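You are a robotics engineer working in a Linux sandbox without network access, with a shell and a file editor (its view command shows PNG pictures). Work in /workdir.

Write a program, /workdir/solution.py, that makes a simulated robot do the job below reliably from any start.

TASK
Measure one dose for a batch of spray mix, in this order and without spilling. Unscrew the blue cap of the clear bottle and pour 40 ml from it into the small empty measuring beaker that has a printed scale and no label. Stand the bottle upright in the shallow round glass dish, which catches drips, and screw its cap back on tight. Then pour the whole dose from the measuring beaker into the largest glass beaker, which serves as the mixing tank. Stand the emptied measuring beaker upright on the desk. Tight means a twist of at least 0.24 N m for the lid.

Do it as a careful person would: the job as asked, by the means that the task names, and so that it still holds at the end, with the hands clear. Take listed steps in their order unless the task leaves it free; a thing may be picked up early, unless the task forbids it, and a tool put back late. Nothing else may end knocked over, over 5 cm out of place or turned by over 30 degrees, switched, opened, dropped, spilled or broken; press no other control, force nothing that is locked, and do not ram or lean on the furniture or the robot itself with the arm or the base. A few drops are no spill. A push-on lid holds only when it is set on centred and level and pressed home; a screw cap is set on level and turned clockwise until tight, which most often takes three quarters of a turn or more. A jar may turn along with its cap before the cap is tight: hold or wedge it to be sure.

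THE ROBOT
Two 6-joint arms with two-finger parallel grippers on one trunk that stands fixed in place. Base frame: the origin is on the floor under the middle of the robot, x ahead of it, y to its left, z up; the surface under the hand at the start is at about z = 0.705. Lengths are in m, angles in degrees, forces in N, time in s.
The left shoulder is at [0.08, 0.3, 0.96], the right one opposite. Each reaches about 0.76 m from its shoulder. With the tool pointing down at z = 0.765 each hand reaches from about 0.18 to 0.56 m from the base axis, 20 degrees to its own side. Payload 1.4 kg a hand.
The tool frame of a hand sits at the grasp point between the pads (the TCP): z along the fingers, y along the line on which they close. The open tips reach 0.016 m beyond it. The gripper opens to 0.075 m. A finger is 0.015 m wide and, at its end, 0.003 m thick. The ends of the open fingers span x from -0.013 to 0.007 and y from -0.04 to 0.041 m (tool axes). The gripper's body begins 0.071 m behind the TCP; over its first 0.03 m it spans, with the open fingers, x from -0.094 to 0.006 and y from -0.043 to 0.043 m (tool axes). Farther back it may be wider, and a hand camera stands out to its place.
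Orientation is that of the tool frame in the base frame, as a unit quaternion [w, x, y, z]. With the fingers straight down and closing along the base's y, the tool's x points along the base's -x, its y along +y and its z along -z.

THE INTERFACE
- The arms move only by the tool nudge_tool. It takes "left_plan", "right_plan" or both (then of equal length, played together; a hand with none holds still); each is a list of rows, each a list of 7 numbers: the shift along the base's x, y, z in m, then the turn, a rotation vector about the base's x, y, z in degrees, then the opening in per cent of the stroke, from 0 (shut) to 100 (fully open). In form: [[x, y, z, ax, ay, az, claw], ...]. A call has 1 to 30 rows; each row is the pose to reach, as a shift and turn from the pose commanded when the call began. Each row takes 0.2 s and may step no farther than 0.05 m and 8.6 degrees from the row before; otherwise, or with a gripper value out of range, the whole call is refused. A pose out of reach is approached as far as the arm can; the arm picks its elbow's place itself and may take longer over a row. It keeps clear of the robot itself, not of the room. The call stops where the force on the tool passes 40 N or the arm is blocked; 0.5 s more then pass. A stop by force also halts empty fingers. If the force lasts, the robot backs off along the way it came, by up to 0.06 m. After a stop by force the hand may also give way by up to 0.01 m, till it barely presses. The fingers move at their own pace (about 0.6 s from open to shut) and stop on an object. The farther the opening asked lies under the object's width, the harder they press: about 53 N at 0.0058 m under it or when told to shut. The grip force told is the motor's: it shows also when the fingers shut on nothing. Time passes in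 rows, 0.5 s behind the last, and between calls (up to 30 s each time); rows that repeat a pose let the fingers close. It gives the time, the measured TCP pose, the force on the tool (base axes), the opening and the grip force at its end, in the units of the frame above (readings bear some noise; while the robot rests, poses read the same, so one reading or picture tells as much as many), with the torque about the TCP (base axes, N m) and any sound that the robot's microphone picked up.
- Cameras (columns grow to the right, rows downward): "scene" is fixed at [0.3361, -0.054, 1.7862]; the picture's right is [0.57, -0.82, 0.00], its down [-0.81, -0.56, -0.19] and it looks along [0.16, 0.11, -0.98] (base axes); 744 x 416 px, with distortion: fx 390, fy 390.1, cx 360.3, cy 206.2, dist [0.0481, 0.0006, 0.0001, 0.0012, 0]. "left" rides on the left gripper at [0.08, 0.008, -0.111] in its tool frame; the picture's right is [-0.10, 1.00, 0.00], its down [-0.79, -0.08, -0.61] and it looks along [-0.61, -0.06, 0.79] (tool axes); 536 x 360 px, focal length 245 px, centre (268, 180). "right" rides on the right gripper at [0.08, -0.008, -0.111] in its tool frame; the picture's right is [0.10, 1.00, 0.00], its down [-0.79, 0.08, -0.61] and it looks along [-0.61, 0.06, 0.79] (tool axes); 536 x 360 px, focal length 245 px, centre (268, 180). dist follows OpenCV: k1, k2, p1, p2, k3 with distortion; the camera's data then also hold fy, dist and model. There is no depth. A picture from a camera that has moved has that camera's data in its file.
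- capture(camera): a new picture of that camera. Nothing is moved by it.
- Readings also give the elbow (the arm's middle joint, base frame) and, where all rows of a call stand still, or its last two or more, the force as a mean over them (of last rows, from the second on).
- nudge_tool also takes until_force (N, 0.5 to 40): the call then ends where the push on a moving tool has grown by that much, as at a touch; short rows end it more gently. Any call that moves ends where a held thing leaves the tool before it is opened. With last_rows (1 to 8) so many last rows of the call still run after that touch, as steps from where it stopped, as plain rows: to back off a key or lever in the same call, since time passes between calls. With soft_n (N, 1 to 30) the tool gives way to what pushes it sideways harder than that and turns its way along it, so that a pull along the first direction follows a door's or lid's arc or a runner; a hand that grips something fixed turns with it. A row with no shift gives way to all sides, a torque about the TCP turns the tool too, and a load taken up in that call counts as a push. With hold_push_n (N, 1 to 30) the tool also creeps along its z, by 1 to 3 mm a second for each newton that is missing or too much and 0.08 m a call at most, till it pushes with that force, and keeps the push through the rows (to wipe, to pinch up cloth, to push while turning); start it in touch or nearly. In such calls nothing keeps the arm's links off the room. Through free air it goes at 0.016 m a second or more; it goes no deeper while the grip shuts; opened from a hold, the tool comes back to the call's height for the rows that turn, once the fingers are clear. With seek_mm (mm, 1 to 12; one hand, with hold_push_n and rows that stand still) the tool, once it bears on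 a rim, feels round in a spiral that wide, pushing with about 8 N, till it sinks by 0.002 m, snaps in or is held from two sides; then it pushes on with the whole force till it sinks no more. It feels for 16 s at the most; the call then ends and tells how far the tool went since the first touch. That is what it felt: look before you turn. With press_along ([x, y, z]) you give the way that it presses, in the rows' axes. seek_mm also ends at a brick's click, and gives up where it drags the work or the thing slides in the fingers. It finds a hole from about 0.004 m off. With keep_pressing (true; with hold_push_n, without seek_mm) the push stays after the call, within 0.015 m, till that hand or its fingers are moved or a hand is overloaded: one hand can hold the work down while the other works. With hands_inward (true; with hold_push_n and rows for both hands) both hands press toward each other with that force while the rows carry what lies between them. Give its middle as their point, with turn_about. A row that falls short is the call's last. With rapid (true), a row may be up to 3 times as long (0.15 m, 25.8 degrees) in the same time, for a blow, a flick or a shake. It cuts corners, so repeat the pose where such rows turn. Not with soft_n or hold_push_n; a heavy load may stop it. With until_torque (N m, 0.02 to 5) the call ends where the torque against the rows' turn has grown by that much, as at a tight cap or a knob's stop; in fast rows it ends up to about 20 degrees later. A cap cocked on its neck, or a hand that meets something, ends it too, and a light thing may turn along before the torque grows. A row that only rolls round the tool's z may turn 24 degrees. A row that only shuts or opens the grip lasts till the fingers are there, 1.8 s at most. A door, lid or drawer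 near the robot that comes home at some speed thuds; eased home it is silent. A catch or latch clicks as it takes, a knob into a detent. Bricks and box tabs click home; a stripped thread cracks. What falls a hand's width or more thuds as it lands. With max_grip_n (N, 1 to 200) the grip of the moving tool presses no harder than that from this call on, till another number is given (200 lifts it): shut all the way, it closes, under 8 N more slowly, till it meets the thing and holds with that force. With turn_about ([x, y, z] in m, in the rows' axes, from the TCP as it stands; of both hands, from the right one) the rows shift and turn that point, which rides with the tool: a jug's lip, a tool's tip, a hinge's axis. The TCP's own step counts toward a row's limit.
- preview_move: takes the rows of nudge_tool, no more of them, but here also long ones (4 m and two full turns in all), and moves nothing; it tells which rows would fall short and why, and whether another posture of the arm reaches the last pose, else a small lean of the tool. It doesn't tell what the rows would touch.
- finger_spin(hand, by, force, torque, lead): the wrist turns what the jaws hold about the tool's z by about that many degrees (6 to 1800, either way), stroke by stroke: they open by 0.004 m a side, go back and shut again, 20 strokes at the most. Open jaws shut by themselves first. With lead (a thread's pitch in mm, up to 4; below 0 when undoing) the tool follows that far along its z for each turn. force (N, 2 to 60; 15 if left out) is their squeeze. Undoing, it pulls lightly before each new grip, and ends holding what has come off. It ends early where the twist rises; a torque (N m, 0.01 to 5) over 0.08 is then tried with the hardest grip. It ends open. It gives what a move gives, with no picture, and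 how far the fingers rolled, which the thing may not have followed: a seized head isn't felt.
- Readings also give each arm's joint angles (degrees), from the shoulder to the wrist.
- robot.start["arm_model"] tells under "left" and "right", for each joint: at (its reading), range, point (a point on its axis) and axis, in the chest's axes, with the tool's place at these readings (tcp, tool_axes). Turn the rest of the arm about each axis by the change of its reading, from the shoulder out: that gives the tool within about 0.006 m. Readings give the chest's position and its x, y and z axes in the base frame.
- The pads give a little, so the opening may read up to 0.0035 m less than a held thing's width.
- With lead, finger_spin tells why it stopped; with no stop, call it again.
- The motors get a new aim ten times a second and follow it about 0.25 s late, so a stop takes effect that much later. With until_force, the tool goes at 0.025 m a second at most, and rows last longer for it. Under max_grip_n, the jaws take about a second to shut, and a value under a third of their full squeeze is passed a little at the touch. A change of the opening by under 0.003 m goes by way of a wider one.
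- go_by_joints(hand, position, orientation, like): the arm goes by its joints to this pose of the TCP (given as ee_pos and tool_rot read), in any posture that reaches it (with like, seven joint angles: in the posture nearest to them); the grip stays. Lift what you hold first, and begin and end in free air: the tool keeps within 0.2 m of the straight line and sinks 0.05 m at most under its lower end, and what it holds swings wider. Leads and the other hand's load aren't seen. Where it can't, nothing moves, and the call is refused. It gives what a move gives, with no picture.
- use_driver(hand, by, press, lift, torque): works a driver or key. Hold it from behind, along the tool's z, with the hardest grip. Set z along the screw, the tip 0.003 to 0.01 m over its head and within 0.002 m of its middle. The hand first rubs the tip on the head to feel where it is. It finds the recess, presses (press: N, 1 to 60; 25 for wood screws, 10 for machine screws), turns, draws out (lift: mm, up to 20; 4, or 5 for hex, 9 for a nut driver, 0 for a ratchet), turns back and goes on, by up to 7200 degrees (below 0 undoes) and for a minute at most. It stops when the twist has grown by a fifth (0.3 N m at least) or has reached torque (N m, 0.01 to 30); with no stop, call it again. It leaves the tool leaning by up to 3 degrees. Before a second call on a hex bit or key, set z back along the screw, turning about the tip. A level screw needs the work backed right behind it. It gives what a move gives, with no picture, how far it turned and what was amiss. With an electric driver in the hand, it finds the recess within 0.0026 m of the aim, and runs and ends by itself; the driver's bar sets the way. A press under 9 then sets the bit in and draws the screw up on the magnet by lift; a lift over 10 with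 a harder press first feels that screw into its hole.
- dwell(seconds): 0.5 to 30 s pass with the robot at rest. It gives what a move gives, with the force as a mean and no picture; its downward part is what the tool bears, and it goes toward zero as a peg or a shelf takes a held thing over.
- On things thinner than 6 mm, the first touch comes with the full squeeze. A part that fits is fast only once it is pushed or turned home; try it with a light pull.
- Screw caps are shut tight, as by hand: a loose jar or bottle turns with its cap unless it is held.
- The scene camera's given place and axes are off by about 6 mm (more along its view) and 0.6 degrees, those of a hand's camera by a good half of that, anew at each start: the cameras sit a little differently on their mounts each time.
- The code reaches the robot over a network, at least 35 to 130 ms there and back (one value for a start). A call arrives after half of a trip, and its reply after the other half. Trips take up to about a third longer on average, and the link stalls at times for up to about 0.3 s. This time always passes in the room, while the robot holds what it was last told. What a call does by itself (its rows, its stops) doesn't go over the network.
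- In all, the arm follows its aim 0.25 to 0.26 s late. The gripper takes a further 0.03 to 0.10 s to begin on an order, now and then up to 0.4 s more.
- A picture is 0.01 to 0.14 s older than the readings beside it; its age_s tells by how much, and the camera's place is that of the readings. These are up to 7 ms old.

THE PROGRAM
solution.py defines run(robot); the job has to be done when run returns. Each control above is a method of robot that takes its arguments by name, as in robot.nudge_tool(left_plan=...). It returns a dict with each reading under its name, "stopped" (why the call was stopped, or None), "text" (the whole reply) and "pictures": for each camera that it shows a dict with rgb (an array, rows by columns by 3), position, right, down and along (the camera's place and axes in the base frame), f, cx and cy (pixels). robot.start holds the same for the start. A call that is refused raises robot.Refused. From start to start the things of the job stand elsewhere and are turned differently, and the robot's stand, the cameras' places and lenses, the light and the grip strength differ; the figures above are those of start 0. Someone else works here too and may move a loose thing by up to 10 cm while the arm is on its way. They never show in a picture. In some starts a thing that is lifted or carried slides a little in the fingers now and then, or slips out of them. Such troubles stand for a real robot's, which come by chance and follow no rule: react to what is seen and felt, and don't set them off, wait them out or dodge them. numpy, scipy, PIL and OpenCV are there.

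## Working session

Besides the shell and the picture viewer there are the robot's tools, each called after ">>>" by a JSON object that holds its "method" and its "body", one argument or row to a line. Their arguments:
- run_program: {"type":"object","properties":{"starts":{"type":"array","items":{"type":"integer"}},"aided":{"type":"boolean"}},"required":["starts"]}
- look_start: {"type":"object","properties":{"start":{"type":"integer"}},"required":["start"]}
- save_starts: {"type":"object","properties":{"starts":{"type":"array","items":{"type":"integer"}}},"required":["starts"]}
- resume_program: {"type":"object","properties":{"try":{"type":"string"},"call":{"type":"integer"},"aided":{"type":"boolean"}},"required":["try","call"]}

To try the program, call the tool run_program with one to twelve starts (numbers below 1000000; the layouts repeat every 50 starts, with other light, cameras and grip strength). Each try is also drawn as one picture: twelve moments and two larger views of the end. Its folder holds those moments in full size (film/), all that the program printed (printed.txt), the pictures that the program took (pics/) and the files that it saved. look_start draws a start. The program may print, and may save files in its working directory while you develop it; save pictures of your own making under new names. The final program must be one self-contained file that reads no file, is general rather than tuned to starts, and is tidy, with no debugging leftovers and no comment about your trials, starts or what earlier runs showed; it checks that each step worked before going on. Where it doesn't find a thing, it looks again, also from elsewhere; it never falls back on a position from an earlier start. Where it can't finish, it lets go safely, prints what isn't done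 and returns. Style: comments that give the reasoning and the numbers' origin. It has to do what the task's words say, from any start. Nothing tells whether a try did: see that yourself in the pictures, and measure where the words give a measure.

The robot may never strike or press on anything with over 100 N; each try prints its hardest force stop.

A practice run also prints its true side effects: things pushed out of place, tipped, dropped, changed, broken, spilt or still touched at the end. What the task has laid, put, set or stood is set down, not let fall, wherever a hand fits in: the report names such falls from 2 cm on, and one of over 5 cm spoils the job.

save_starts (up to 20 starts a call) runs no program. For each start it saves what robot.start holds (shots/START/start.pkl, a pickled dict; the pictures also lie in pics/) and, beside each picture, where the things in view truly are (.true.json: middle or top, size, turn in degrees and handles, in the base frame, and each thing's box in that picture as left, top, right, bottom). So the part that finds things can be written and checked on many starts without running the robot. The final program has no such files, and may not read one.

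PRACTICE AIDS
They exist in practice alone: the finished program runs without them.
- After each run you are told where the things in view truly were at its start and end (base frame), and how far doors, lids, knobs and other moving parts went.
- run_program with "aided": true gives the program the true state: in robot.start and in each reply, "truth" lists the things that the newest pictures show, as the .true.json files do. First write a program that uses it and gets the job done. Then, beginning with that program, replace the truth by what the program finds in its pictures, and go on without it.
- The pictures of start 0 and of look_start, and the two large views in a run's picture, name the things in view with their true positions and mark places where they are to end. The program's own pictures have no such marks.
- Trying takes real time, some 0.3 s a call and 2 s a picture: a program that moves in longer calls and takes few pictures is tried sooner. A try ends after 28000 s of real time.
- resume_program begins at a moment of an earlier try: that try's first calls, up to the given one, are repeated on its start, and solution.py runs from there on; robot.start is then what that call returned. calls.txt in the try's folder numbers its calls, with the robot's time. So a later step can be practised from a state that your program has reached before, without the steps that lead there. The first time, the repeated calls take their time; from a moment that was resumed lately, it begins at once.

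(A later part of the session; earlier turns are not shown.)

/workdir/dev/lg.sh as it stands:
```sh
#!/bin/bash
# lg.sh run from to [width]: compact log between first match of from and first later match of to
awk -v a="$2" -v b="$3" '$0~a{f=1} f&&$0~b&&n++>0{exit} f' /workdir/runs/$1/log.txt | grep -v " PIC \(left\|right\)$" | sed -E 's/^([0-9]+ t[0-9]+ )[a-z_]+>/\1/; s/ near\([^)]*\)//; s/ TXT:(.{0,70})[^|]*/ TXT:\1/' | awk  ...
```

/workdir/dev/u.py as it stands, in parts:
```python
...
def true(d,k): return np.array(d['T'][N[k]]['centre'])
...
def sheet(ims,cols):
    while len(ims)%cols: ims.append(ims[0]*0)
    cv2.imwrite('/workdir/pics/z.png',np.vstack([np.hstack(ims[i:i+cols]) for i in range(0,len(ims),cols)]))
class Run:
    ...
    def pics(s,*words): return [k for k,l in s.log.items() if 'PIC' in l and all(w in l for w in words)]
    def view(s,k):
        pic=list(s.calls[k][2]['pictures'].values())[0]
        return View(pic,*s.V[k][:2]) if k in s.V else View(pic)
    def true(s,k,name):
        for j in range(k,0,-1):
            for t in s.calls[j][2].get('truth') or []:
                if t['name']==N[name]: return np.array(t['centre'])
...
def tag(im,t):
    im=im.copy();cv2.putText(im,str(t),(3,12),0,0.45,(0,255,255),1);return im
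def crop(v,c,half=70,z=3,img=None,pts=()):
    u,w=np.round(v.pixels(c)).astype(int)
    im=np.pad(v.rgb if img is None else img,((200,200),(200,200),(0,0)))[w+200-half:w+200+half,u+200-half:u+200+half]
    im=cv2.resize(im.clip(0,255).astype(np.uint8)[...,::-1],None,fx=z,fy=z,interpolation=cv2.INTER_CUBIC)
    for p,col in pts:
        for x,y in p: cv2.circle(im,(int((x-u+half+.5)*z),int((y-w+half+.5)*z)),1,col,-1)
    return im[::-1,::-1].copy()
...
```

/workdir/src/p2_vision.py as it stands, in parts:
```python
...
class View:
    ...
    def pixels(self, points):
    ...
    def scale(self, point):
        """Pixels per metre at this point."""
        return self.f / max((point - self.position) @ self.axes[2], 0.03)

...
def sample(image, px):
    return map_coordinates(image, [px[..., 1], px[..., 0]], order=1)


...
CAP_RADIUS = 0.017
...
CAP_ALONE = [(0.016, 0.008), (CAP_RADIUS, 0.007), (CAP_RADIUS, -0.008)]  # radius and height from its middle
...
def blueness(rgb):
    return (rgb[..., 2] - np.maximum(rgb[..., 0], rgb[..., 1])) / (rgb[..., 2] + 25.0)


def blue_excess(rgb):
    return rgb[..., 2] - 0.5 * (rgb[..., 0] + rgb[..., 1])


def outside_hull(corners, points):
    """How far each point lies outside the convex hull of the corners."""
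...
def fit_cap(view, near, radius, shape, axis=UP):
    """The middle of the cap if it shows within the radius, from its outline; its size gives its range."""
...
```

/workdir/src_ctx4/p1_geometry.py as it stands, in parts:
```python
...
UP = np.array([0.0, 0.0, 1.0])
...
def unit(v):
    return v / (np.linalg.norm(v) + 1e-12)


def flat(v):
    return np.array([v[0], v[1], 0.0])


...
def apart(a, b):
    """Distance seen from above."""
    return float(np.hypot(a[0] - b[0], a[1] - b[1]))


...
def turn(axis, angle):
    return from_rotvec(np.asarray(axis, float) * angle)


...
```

```bash
cd /workdir/dev; cat > v13.py <<'EOF'
from u import *
r=Run(sys.argv[1]);ims=[]
for k in map(int,sys.argv[2:]):
    v=r.view(k);p,R=r.V[k][2];ims.append(tag(crop(v,p-.01*UP,62,2),k))
sheet(ims,5)
EOF
python v13.py 011_start18 34 37 44 51 58 65 70 72 146 164
```

```text
(no output)
```

View /workdir/pics/z.png

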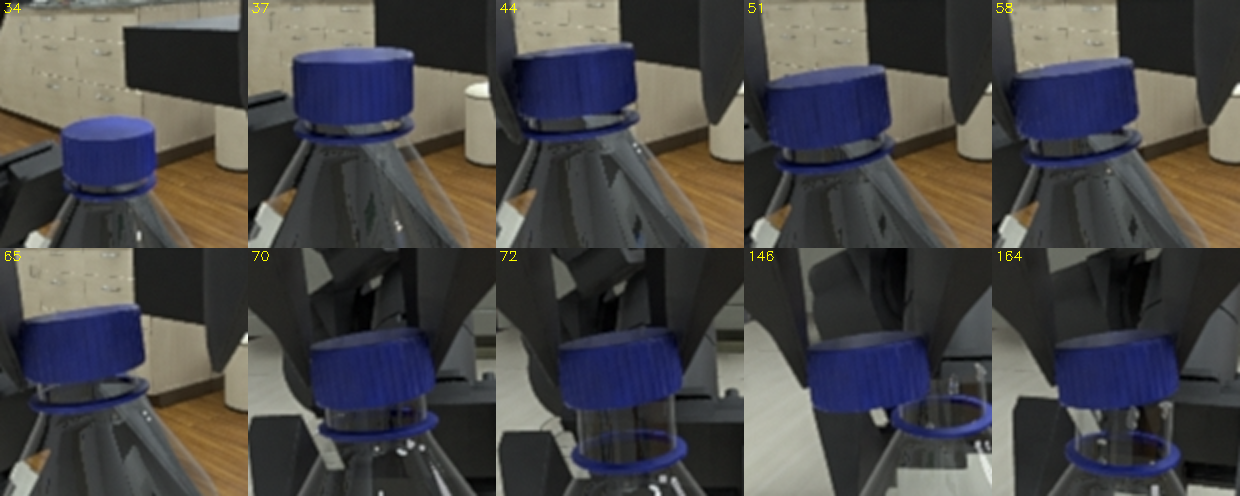

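```bash
cd /workdir; dev/lg.sh 011_start9 "seat_cap" "set_aside" 235 | sed -E 's/ M\([^)]*\)//; s/ c[0-9]+ / /' | head -64
```

```text
138 t186 seat_cap>travel L8 d(-159,-188,90) r(-17,-14,-9) ->(425,-142,879) F(5,-5,-1) o32.3  |D(425,-143,712) t0 y-86 |L(421,-144,877) t2 y-37
139 t187 seat_cap>settle L1 d(-2,-0,8) r(-0,-0,0) ->(424,-143,887) F(5,-6,-0) o32.3  |L(421,-143,885) t2 y-36
140 t188 seat_cap>wait L2 d(0,0,0) r(0,0,0) ->(423,-143,887) F(4,-4,-0) o32.3  {fit_ring -> (415.8,-136.8,826.4)}
142 t189 seat_cap L1 d(-4,2,-8) r(0,0,-0) ->(418,-139,878) F(6,-5,-1) o32.3  |L(416,-140,876) t1 y-36 {fit_ring -> (415.8,-136.3,826.5)}
144 t190 seat_cap L1 d(1,-1,-8) r(-0,-0,-0) ->(420,-140,876) F(3,-2,0) o32.3  |L(417,-141,874) t2 y-36 {fit_ring -> (416.4,-136.4,825.9)}
146 t191 seat_cap L1 d(0,0,-8) r(0,0,-0) ->(421,-142,875) F(-0,2,2) o32.3  |B(418,-140,775) t0 y16 |L(417,-143,874) t3 y-36 {fit_ring -> (416.9,-135.7,825.7)}
148 t192 seat_cap L1 d(-0,2,-8) r(1,0,0) ->(420,-141,870) F(-0,-0,2) o32.3  |L(416,-142,870) t3 y-37 {fit_ring -> (417.3,-136.1,825.0)}
150 t193 seat_cap L1 d(1,1,-8) r(0,0,0) ->(420,-138,859) F(-2,3,1) o32.3  |L(415,-140,858) t2 y-37 {fit_ring -> (418.7,-135.3,824.9)}
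152 t194 seat_cap L1 d(3,-1,-5) r(-0,-0,0) ->(422,-141,856) F(-2,2,2) o32.3  |L(417,-143,855) t2 y-37 {fit_ring -> (418.5,-134.0,825.1)}
154 t195 seat_cap L1 d(-0,3,-1) r(0,0,0) ->(423,-138,853) F(1,-1,1) o32.3  |L(418,-140,852) t2 y-37 {fit_ring -> (418.6,-133.6,825.6)}
156 t197 seat_cap>shift L5 d(0,0,-15) r(0,0,0) ->(423,-138,841) F(-1,1,2) o32.3  |L(418,-140,840) t0 y-36 {fit_ring -> (419.2,-133.8,824.6)}
158 t199 screw_tight>twist L8 d(0,0,-1) r(0,-0,-60) ->(420,-138,845) F(-11,7,2) o32.2 until_torque=0.45 |B(419,-142,775) t0 y16 |L(419,-142,840) t0 y-96
159 t200 screw_tight>regrip_cap>open L1 d(0,0,0) r(0,0,0) ->(421,-138,839) F(-5,3,1) o54.1 
160 t202 screw_tight>regrip_cap>twist L8 d(0,0,0) r(-0,0,60) ->(421,-134,823) F(7,-7,-2) o54.2  {fit_cap -> (421.7,-139.4,839.8)}
162 t204 screw_tight>regrip_cap>grip_cap>settle L2 d(0,-6,21) r(0,-2,-1) ->(423,-138,840) F(-3,4,-1) o54.1 
163 t204 screw_tight>regrip_cap>grip_cap>settle L1 d(-2,-1,4) r(0,0,-1) ->(423,-139,845) F(1,0,-2) o54.1 
164 t205 screw_tight>regrip_cap>grip_cap>shut_on L1 d(0,0,0) r(0,0,0) ->(422,-140,845) F(1,-1,0) o33.0 
165 t208 screw_tight>twist L8 d(1,2,-1) r(0,0,-60) ->(418,-136,847) F(3,-2,-1) o33.0 until_torque=0.45 |B(420,-142,778) t1 y16 |L(420,-143,842) t1 y-158
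166 t209 screw_tight>regrip_cap>open L1 d(0,0,0) r(0,0,0) ->(422,-140,855) F(-0,-1,0) o53.8  |B(419,-142,776) t0 y16 |L(420,-142,839) t0 y-157
167 t211 screw_tight>regrip_cap>twist L8 d(0,0,0) r(0,0,61) ->(425,-139,847) F(3,-1,-1) o53.8  {fit_cap -> (419.5,-139.0,839.2)}
169 t212 screw_tight>regrip_cap>grip_cap>settle L1 d(-6,0,-4) r(-0,0,0) ->(418,-139,843) F(5,-6,-1) o53.8 
170 t213 screw_tight>regrip_cap>grip_cap>shut_on L1 d(0,0,0) r(0,0,0) ->(419,-138,843) F(3,-2,1) o32.6 
171 t216 screw_tight>twist L8 d(3,0,-1) r(-0,-0,-60) ->(421,-137,849) F(8,-5,-0) o32.6 until_torque=0.45 |L(420,-143,840) t1 y142
172 t217 screw_tight>regrip_cap>open L1 d(0,0,0) r(0,0,0) ->(421,-138,851) F(-3,3,0) o53.5 
173 t219 screw_tight>regrip_cap>twist L8 d(0,0,0) r(-0,0,60) ->(422,-139,842) F(5,-5,-1) o53.5  {fit_cap -> (420.8,-141.2,837.8)}
175 t220 screw_tight>regrip_cap>grip_cap>settle L1 d(-1,-2,-0) r(0,0,-0) ->(420,-140,841) F(-2,5,-1) o53.5 
176 t221 screw_tight>regrip_cap>grip_cap>settle L1 d(1,-2,1) r(-0,-0,-0) ->(422,-142,846) F(4,-5,-0) o53.5 
177 t222 screw_tight>regrip_cap>grip_cap>shut_on L1 d(0,0,0) r(0,0,0) ->(422,-143,846) F(0,-0,-0) o32.6 
178 t226 screw_tight>twist L15 d(0,5,-1) r(0,0,-60) ->(420,-139,850) F(-11,9,-0) o32.6 until_torque=0.45 |L(420,-142,839) t1 y81
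179 t227 screw_tight>regrip_cap>open L1 d(0,0,0) r(0,0,0) ->(420,-139,851) F(-6,4,-1) o54.4 
180 t229 screw_tight>regrip_cap>twist L8 d(0,0,0) r(0,0,60) ->(422,-138,841) F(3,-5,-1) o54.4  {fit_cap -> None} {fit_cap -> None}
182 t230 open L1 d(0,0,0) r(0,0,0) ->(422,-138,841) F(4,-4,-1) o75.2 
183 t232 withdraw>settle L4 d(0,0,25) r(0,0,0) ->(422,-138,863) F(-3,4,-2) o75.2 
184 t233 withdraw>settle L4 d(-22,33,33) r(-0,-0,0) ->(402,-110,902) F(6,-8,-1) o75.2  {recover TROUBLE the left hand's camera does not find the cap} {plan_station (418,-140) 92 -116}
185 t234 slide_dish R1 d(-1,-0,-5) r(0,-1,1) ->(418,-137,776) F(-3,1,3) o63.3  |L(418,-142,838) t0 y81
186 t235 slide_dish R1 d(-0,0,-0) r(-0,0,-0) ->(418,-137,776) F(-3,1,3) o63.3 
187 t236 straighten_bottle>relax R1 d(-0,-1,6) r(-0,1,-0) ->(418,-137,777) F(2,-1,-4) o63.3 
188 t237 straighten_bottle>open R1 d(0,0,0) r(0,0,0) ->(417,-138,776) F(2,-1,-1) o75.0 
189 t238 straighten_bottle>shut_on R1 d(0,0,0) r(0,0,0) ->(417,-138,776) F(3,-0,0) o63.0  |B(417,-142,775) t0 y16 {fit_cap -> (417.6,-141.0,838.4)}
191 t239 reach_for_cap>travel L1 d(-3,-2,-25) r(1,0,-0) ->(400,-110,893) F(-1,1,2) o75.2 
192 t240 reach_for_cap>settle L1 d(-2,-2,-15) r(1,1,-0) ->(396,-111,873) F(-0,1,3) o75.2 
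193 t241 reach_for_cap>settle L1 d(2,-1,5) r(-1,-0,-0) ->(396,-111,873) F(-2,2,0) o75.2 
194 t242 reach_for_cap>wait L2 d(0,0,0) r(0,0,0) ->(396,-111,873) F(-2,3,-1) o75.2  {fit_cap -> (415.2,-138.4,835.5)}
196 t244 reach_for_cap>settle L4 d(19,-27,-34) r(-1,-0,-0) ->(414,-136,840) F(-4,6,1) o75.2  {fit_cap -> (416.8,-138.3,836.7)}
198 t244 reach_for_cap>grip_cap>settle L1 d(3,-2,1) r(0,0,0) ->(418,-141,843) F(-2,4,1) o75.2 
199 t245 reach_for_cap>grip_cap>settle L1 d(-1,2,-2) r(1,0,0) ->(418,-140,842) F(-2,4,0) o75.2 
200 t246 reach_for_cap>grip_cap>shut_on L1 d(0,0,0) r(0,0,0) ->(418,-139,841) F(-3,4,1) o32.7 
201 t251 screw_tight>twist L15 d(0,0,-1) r(-0,0,-60) ->(421,-140,843) F(2,-3,0) o32.7 until_torque=0.45 STOP:stopped in row 10 (left hand): the torque grew by the amount asked; the commanded pose is now the measured one T
202 t252 screw_tight>regrip_cap>open L1 d(0,0,0) r(0,0,0) ->(420,-140,842) F(3,-2,1) o53.9 
203 t253 screw_tight>regrip_cap>twist L4 d(0,0,0) r(-0,0,30) ->(420,-138,835) F(3,-3,-1) o53.9  {fit_cap -> None} {fit_cap -> None}
205 t255 open L1 d(0,0,0) r(0,0,0) ->(420,-138,835) F(4,-4,-1) o74.6 
206 t256 withdraw>settle L4 d(0,0,25) r(0,0,0) ->(420,-137,856) F(0,0,-2) o74.6 
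207 t257 withdraw>settle L4 d(-22,33,41) r(-0,-0,0) ->(400,-109,905) F(3,-4,-1) o74.6  {recover TROUBLE the left hand's camera does not find the cap} {plan_station (418,-140) 92 -116}
208 t258 slide_dish R1 d(-1,3,-6) r(-0,-1,1) ->(419,-138,776) F(-5,0,4) o63.0  |L(419,-143,837) t0 y53
209 t259 slide_dish R1 d(-1,2,-0) r(-0,-0,0) ->(419,-137,776) F(0,-4,2) o63.0 
210 t260 straighten_bottle>relax R1 d(3,-5,6) r(0,1,-2) ->(420,-138,776) F(-2,0,1) o63.0 
211 t261 straighten_bottle>open R1 d(0,0,0) r(0,0,0) ->(420,-138,776) F(2,-0,-0) o75.0 
212 t263 straighten_bottle>shut_on R1 d(0,0,0) r(0,0,0) ->(420,-138,776) F(-0,-0,0) o63.5  {fit_cap -> (419.8,-141.1,837.8)}
214 t264 reach_for_cap>travel L1 d(1,-3,-28) r(0,-1,-1) ->(400,-110,889) F(3,-3,1) o74.6 
215 t264 reach_for_cap>settle L1 d(0,-2,-12) r(1,1,-0) ->(397,-110,870) F(-3,3,0) o74.6 
216 t265 reach_for_cap>settle L1 d(3,-3,6) r(-1,-1,-0) ->(401,-113,876) F(-4,5,-1) o74.6 
217 t266 reach_for_cap>wait L2 d(0,0,0) r(0,0,0) ->(401,-113,876) F(-2,3,0) o74.6  {fit_cap -> (417.1,-135.9,835.4)}
219 t268 reach_for_cap>settle L4 d(16,-23,-37) r(-0,0,-0) ->(416,-133,841) F(-4,4,2) o74.6 
```

```bash
cd /workdir/dev; python v13.py 011_start9 141 155 157 161 174 181 195 197 204 220
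```

```text
Traceback (most recent call last):
  File "/workdir/dev/v13.py", line 4, in <module>
    v=r.view(k);p,R=r.V[k][2];ims.append(tag(crop(v,p-.01*UP,62,2),k))
  File "/workdir/dev/u.py", line 34, in view
    pic=list(s.calls[k][2]['pictures'].values())[0]
        ~~~~~~~~~~~~~~~~~~~~~~~~~~~~~~~~~~~~~~~~^^^
IndexError: list index out of range
```

View /workdir/pics/z.png

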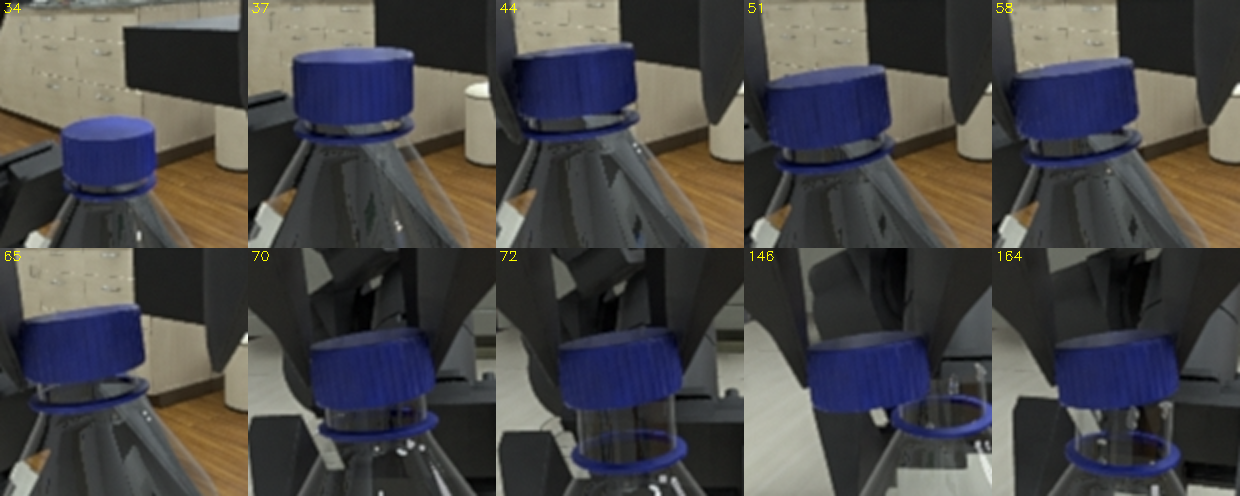

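```bash
cd /workdir/dev; python v13.py 011_start9 141 155 157 161 174 181 195 197 204 218
```

```text
(no output)
```

View /workdir/pics/z.png

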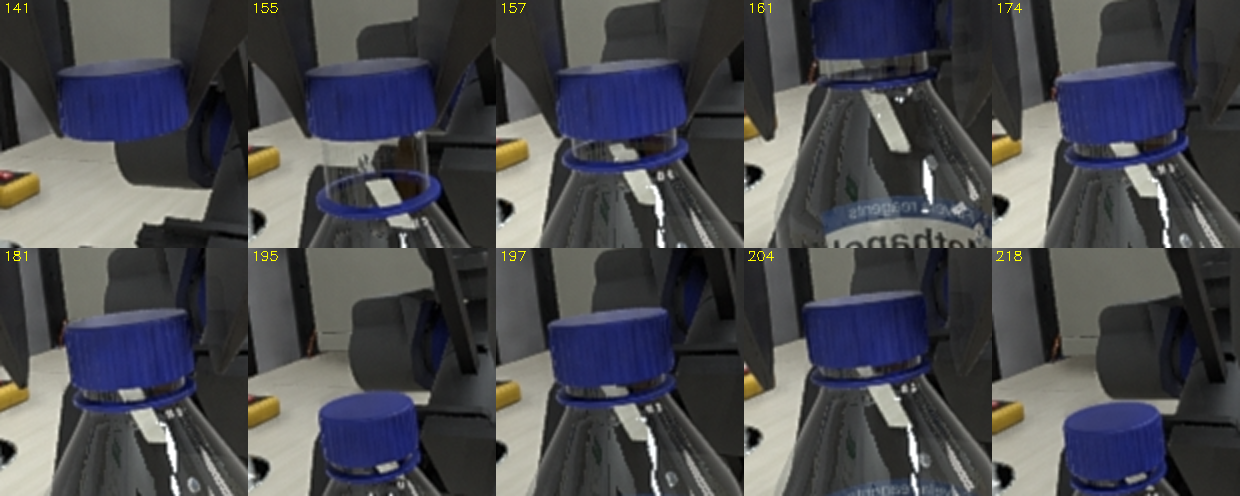

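```bash
cd /workdir/dev; cat > c2.py <<'EOF'
from u import *
import re
def cap_edge2(view, blob, margin, hull):
    close = cv2.distanceTransform((~blob).astype(np.uint8), cv2.DIST_L2, 3) < margin
    mask = ((blueness(view.rgb) > 0.25) & close).astype(np.uint8)
    contours = cv2.findContours(mask, cv2.RETR_EXTERNAL, cv2.CHAIN_APPROX_NONE)[0]
    edge = np.vstack([contour[:, 0] for contour in contours if len(contour) > 15]).astype(float)
    edge = edge[outside_hull(edge, edge) > -hull]
    normal = np.array([outside_hull(edge, edge + d) - outside_hull(edge, edge - d) for d in 3 * np.eye(2)]).T
    normal /= np.linalg.norm(normal, axis=1, keepdims=True) + 1e-9
    steps = np.arange(-2.0, 3.6, 0.25)
    profile = sample(blue_excess(view.rgb), edge[:, None] + steps[:, None] * normal[:, None])
    inner, outer = profile[:, :5].max(1), profile[:, -3:].mean(1)
    share = np.clip((profile - outer[:, None]) / np.maximum(inner - outer, 1)[:, None], 0, 1)
    offset = steps[0] + 0.25 * (np.maximum.accumulate(share[:, ::-1], 1).sum(1) - 0.5)
    inside = np.all((edge > 4) & (edge < np.array(mask.shape[::-1]) - 5), axis=1)
    return (edge + offset[:, None] * normal)[inside & (inner - outer > 15)]
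def cap_from_side(view, near, radius):
    size = CAP_RADIUS * view.scale(near)
    disc = cv2.getStructuringElement(cv2.MORPH_ELLIPSE, (int(0.55 * size) | 1,) * 2)
    _, _, stats, middles = cv2.connectedComponentsWithStats(cv2.morphologyEx((blueness(view.rgb) > 0.25).astype(np.uint8), cv2.MORPH_OPEN, disc))
    excess, fits = blue_excess(view.rgb), []
    for (_, _, width, _, _), pixel in zip(stats[1:], middles[1:]):
        ray = view.ray(pixel)
        start = view.position + ray * view.f * 2 * CAP_RADIUS / width / (ray @ view.axes[2])
        if np.linalg.norm(start - near) > radius + 0.05: continue
        front = unit(flat(-ray));side = np.cross(UP, front)
        tangent = np.arccos(CAP_RADIUS / apart(start, view.position))
        near_arc, far_arc = np.linspace(-tangent, tangent, 22)[1:-1], np.linspace(-tangent, tangent - 2 * np.pi, 22)[1:-1]
        top = far_arc if view.position[2] > start[2] + 0.008 else near_arc
        rises = np.linspace(-0.006, 0.005, 10)
        angles = np.r_[near_arc, np.full(10, tangent), top[::-1], np.full(10, -tangent)]
        heights = np.r_[np.full(20, -0.008), rises, np.full(20, 0.0077), rises[::-1]]
        spokes = np.outer(np.cos(angles), front) + np.outer(np.sin(angles), side)
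        body = CAP_RADIUS * spokes + np.outer(heights, UP)
        tangents = np.where((np.abs(heights) > 0.007)[:, None], np.cross(UP, spokes), UP)
        def outline(v): return view.pixels(v[:3] + body @ turn(front, v[3]).T)
        pose = np.r_[start, 0.0]
        for reach in (7, 5, 4, 3.5, 3.5):
            px = outline(pose)
            along = view.pixels(pose[:3] + (body + 1e-4 * tangents) @ turn(front, pose[3]).T) - px
            normal = np.c_[along[:, 1], -along[:, 0]] / np.linalg.norm(along, axis=1, keepdims=True)
            normal *= np.sign(((px - px.mean(0)) * normal).sum(1))[:, None]
            steps = np.linspace(-reach, reach, 29)
            profile = sample(excess, px[:, None] + steps[:, None] * normal[:, None])
            inner, outer = np.median(profile[:, :7], axis=1), profile[:, 7:].min(1)
            share = np.clip((profile - outer[:, None]) / np.maximum(inner - outer, 1)[:, None] * 2 - .5, 0, 1)
            share[:, :4] = 1
            target = px + normal * (steps[0] + (steps[1] - steps[0]) * (np.minimum.accumulate(share, 1).sum(1) - 0.5))[:, None]
            seen = (inner - outer > 15) & (outer < 0.6 * inner)
            fit = least_squares(lambda v: np.r_[((outline(v) - target) * normal).sum(1) * seen, (v[:3] - start) / 0.02, v[3] / 12], pose, loss="cauchy", f_scale=0.15 * reach, x_scale=[.001, .001, .001, 1])
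            pose = fit.x
        good = (seen & (np.abs(fit.fun[:-4]) < 1.0)).mean()
        fits.append((good, pose))
    return max(fits, key=lambda f: f[0]) if fits else (0, None)
if __name__=='__main__':
  for n in sys.argv[1:]:
    r=Run(n);rows=[];bad=[]
    for k in r.pics('PIC left','cap'):
        if k not in r.V: continue
        v=r.view(k);p,R=r.V[k][2];t=r.true(k,'cap');h=unit(flat(R[:,2]));Q=np.array([h,np.cross(UP,h),UP])
        if np.linalg.norm(t-p)>.09: continue
        t0=time.time();g,x=cap_from_side(v,t,.03);o=fit_cap(v,t,.04,CAP_ALONE)
        if x is None: print(k,None);continue
        rows.append(np.r_[g*100,Q@(x[:3]-t)*1000,x[3],(Q@(x[:3]-o)*1000 if o is not None else [np.nan]*3)])
        if g<.6 or o is None or np.abs(rows[-1][5:]).max()>3.5: bad.append((k,rows[-1]))
    rows=np.array(rows);print(n,len(rows),'min good',rows[:,0].min().round(),'median',np.nanmedian(rows,0),'sd',np.nanstd(rows,0),'%.2fs'%(time.time()-t0))
    for b in bad[:6]: print('   ',*b)
EOF
python c2.py 011_start9 011_start18 011_start3 010_start7 010_start12 010_start0
```

```text
011_start9 27 min good 55.0 median [88.3 -0.5  1.9 -1.3  2.1  1.3  0.1 -0.5] sd [14.9  5.7  2.2  2.5  1.1  5.5  0.5  1.7] 0.06s
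    62 [68.3 16.7  3.3 -7.  -0.7 18.9  1.8 -4.8]
    64 [55.  -3.5  2.2 -4.3  0.3 -1.   0.1 -4. ]
    145 [73.3  3.1  2.3 -2.  -1.3  5.   0.5 -1.3]
    147 [71.7  6.1  3.4 -3.4  0.9  7.3  0.4 -1.7]
    149 [63.3  7.9  3.4 -4.5  1.6  9.3 -0.1 -2.4]
    151 [58.3 10.   3.7 -4.3  1.5 11.9 -0.4 -3.4]
011_start18 26 min good 50.0 median [ 61.7   5.1 -11.2  10.6   1.3  -1.3  -0.    0.6] sd [14.7  4.2  9.1  5.2  2.   2.2  0.3  0.6] 0.04s
    44 [83.3 15.3 12.7 25.3 -1.1 -7.2  0.8  1.7]
    72 [ 60.    4.7 -10.1  12.5   3.3   nan   nan   nan]
    146 [ 71.7   8.3 -14.5  11.9   2.9   nan   nan   nan]
    148 [ 61.7   6.4 -16.   10.    1.6   nan   nan   nan]
    150 [ 56.7   6.7 -16.8  12.5  -2.6   nan   nan   nan]
    152 [ 63.3   8.8 -18.7  13.   -1.9   nan   nan   nan]
011_start3 23 min good 42.0 median [75.  -2.3  5.6 -5.   0.5 -1.   0.1 -1.7] sd [21.8  5.   3.5  4.7  0.8  3.4  0.6  2. ] 0.07s
    67 [53.3 -3.1  6.  -7.   1.  -1.1  0.2 -4.1]
    69 [48.3 -3.4  6.3 -7.1  1.6 -1.1  0.1 -4.5]
    153 [43.3 -3.   6.5 -7.7  0.3 -1.1  0.2 -4.2]
    155 [43.3 -2.6  9.  -7.9  0.5 -1.1  0.2 -4.1]
    157 [46.7 -2.5  9.3 -8.7 -0.4 -1.3  0.2 -3.7]
    159 [46.7 -1.7  7.7 -8.5 -0.  -1.5  0.3 -3.7]
010_start7 20 min good 60.0 median [95.   7.6  0.6  1.7 -1.3  0.4  0.2  0. ] sd [13.1  3.5  2.4  1.2  0.5  4.8  0.4  1.3] 0.05s
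    56 [60.   7.9 -1.3  1.  -1.   nan  nan  nan]
    58 [75.  14.8 -0.1  1.1 -2.1  9.4  0.8 -2.6]
    140 [75.  11.8 -0.   1.4 -1.6  7.1  0.6 -1.8]
    142 [76.7 13.9  0.1  1.3 -1.1  8.4  0.5 -2.2]
    144 [73.3 11.1  0.7  1.4 -1.6  5.5  0.5 -1.1]
    146 [75.  12.2  1.7  1.3 -1.2  6.9  0.6 -1.7]
010_start12 27 min good 47.0 median [ 75.    8.7 -17.1  14.9  -1.9  -0.8   0.1  -0. ] sd [12.6  5.3  6.1  2.5  2.   5.2  1.   1.6] 0.05s
    60 [ 61.7  15.4 -19.   14.7  -0.4  10.5  -1.9  -3. ]
    147 [ 60.   17.8 -18.8  14.8   0.2  10.9  -2.   -3.3]
    151 [ 65.   15.7 -19.8  14.1   0.7   5.8  -1.1  -1.7]
    153 [ 70.   16.7 -19.7  13.6   0.5   9.6  -1.7  -2.9]
    155 [ 50.    3.1 -17.1  13.3  -1.3  -7.    1.6  -2.3]
    157 [ 60.   17.3 -20.3  13.3   0.1   8.1  -1.6  -2.2]
010_start0 22 min good 75.0 median [ 91.7  10.5 -13.4  14.5  -3.7  -0.2   0.    0.1] sd [6.6 5.2 7.6 4.1 2.8 1.  0.1 0.5] 0.04s
    32 [95.  19.8  3.3  5.6 -4.   nan  nan  nan]
    77 [ 93.3   8.2 -13.2  15.4  -5.7   nan   nan   nan]
    204 [ 96.7  14.  -13.8  14.8   1.5   nan   nan   nan]
```

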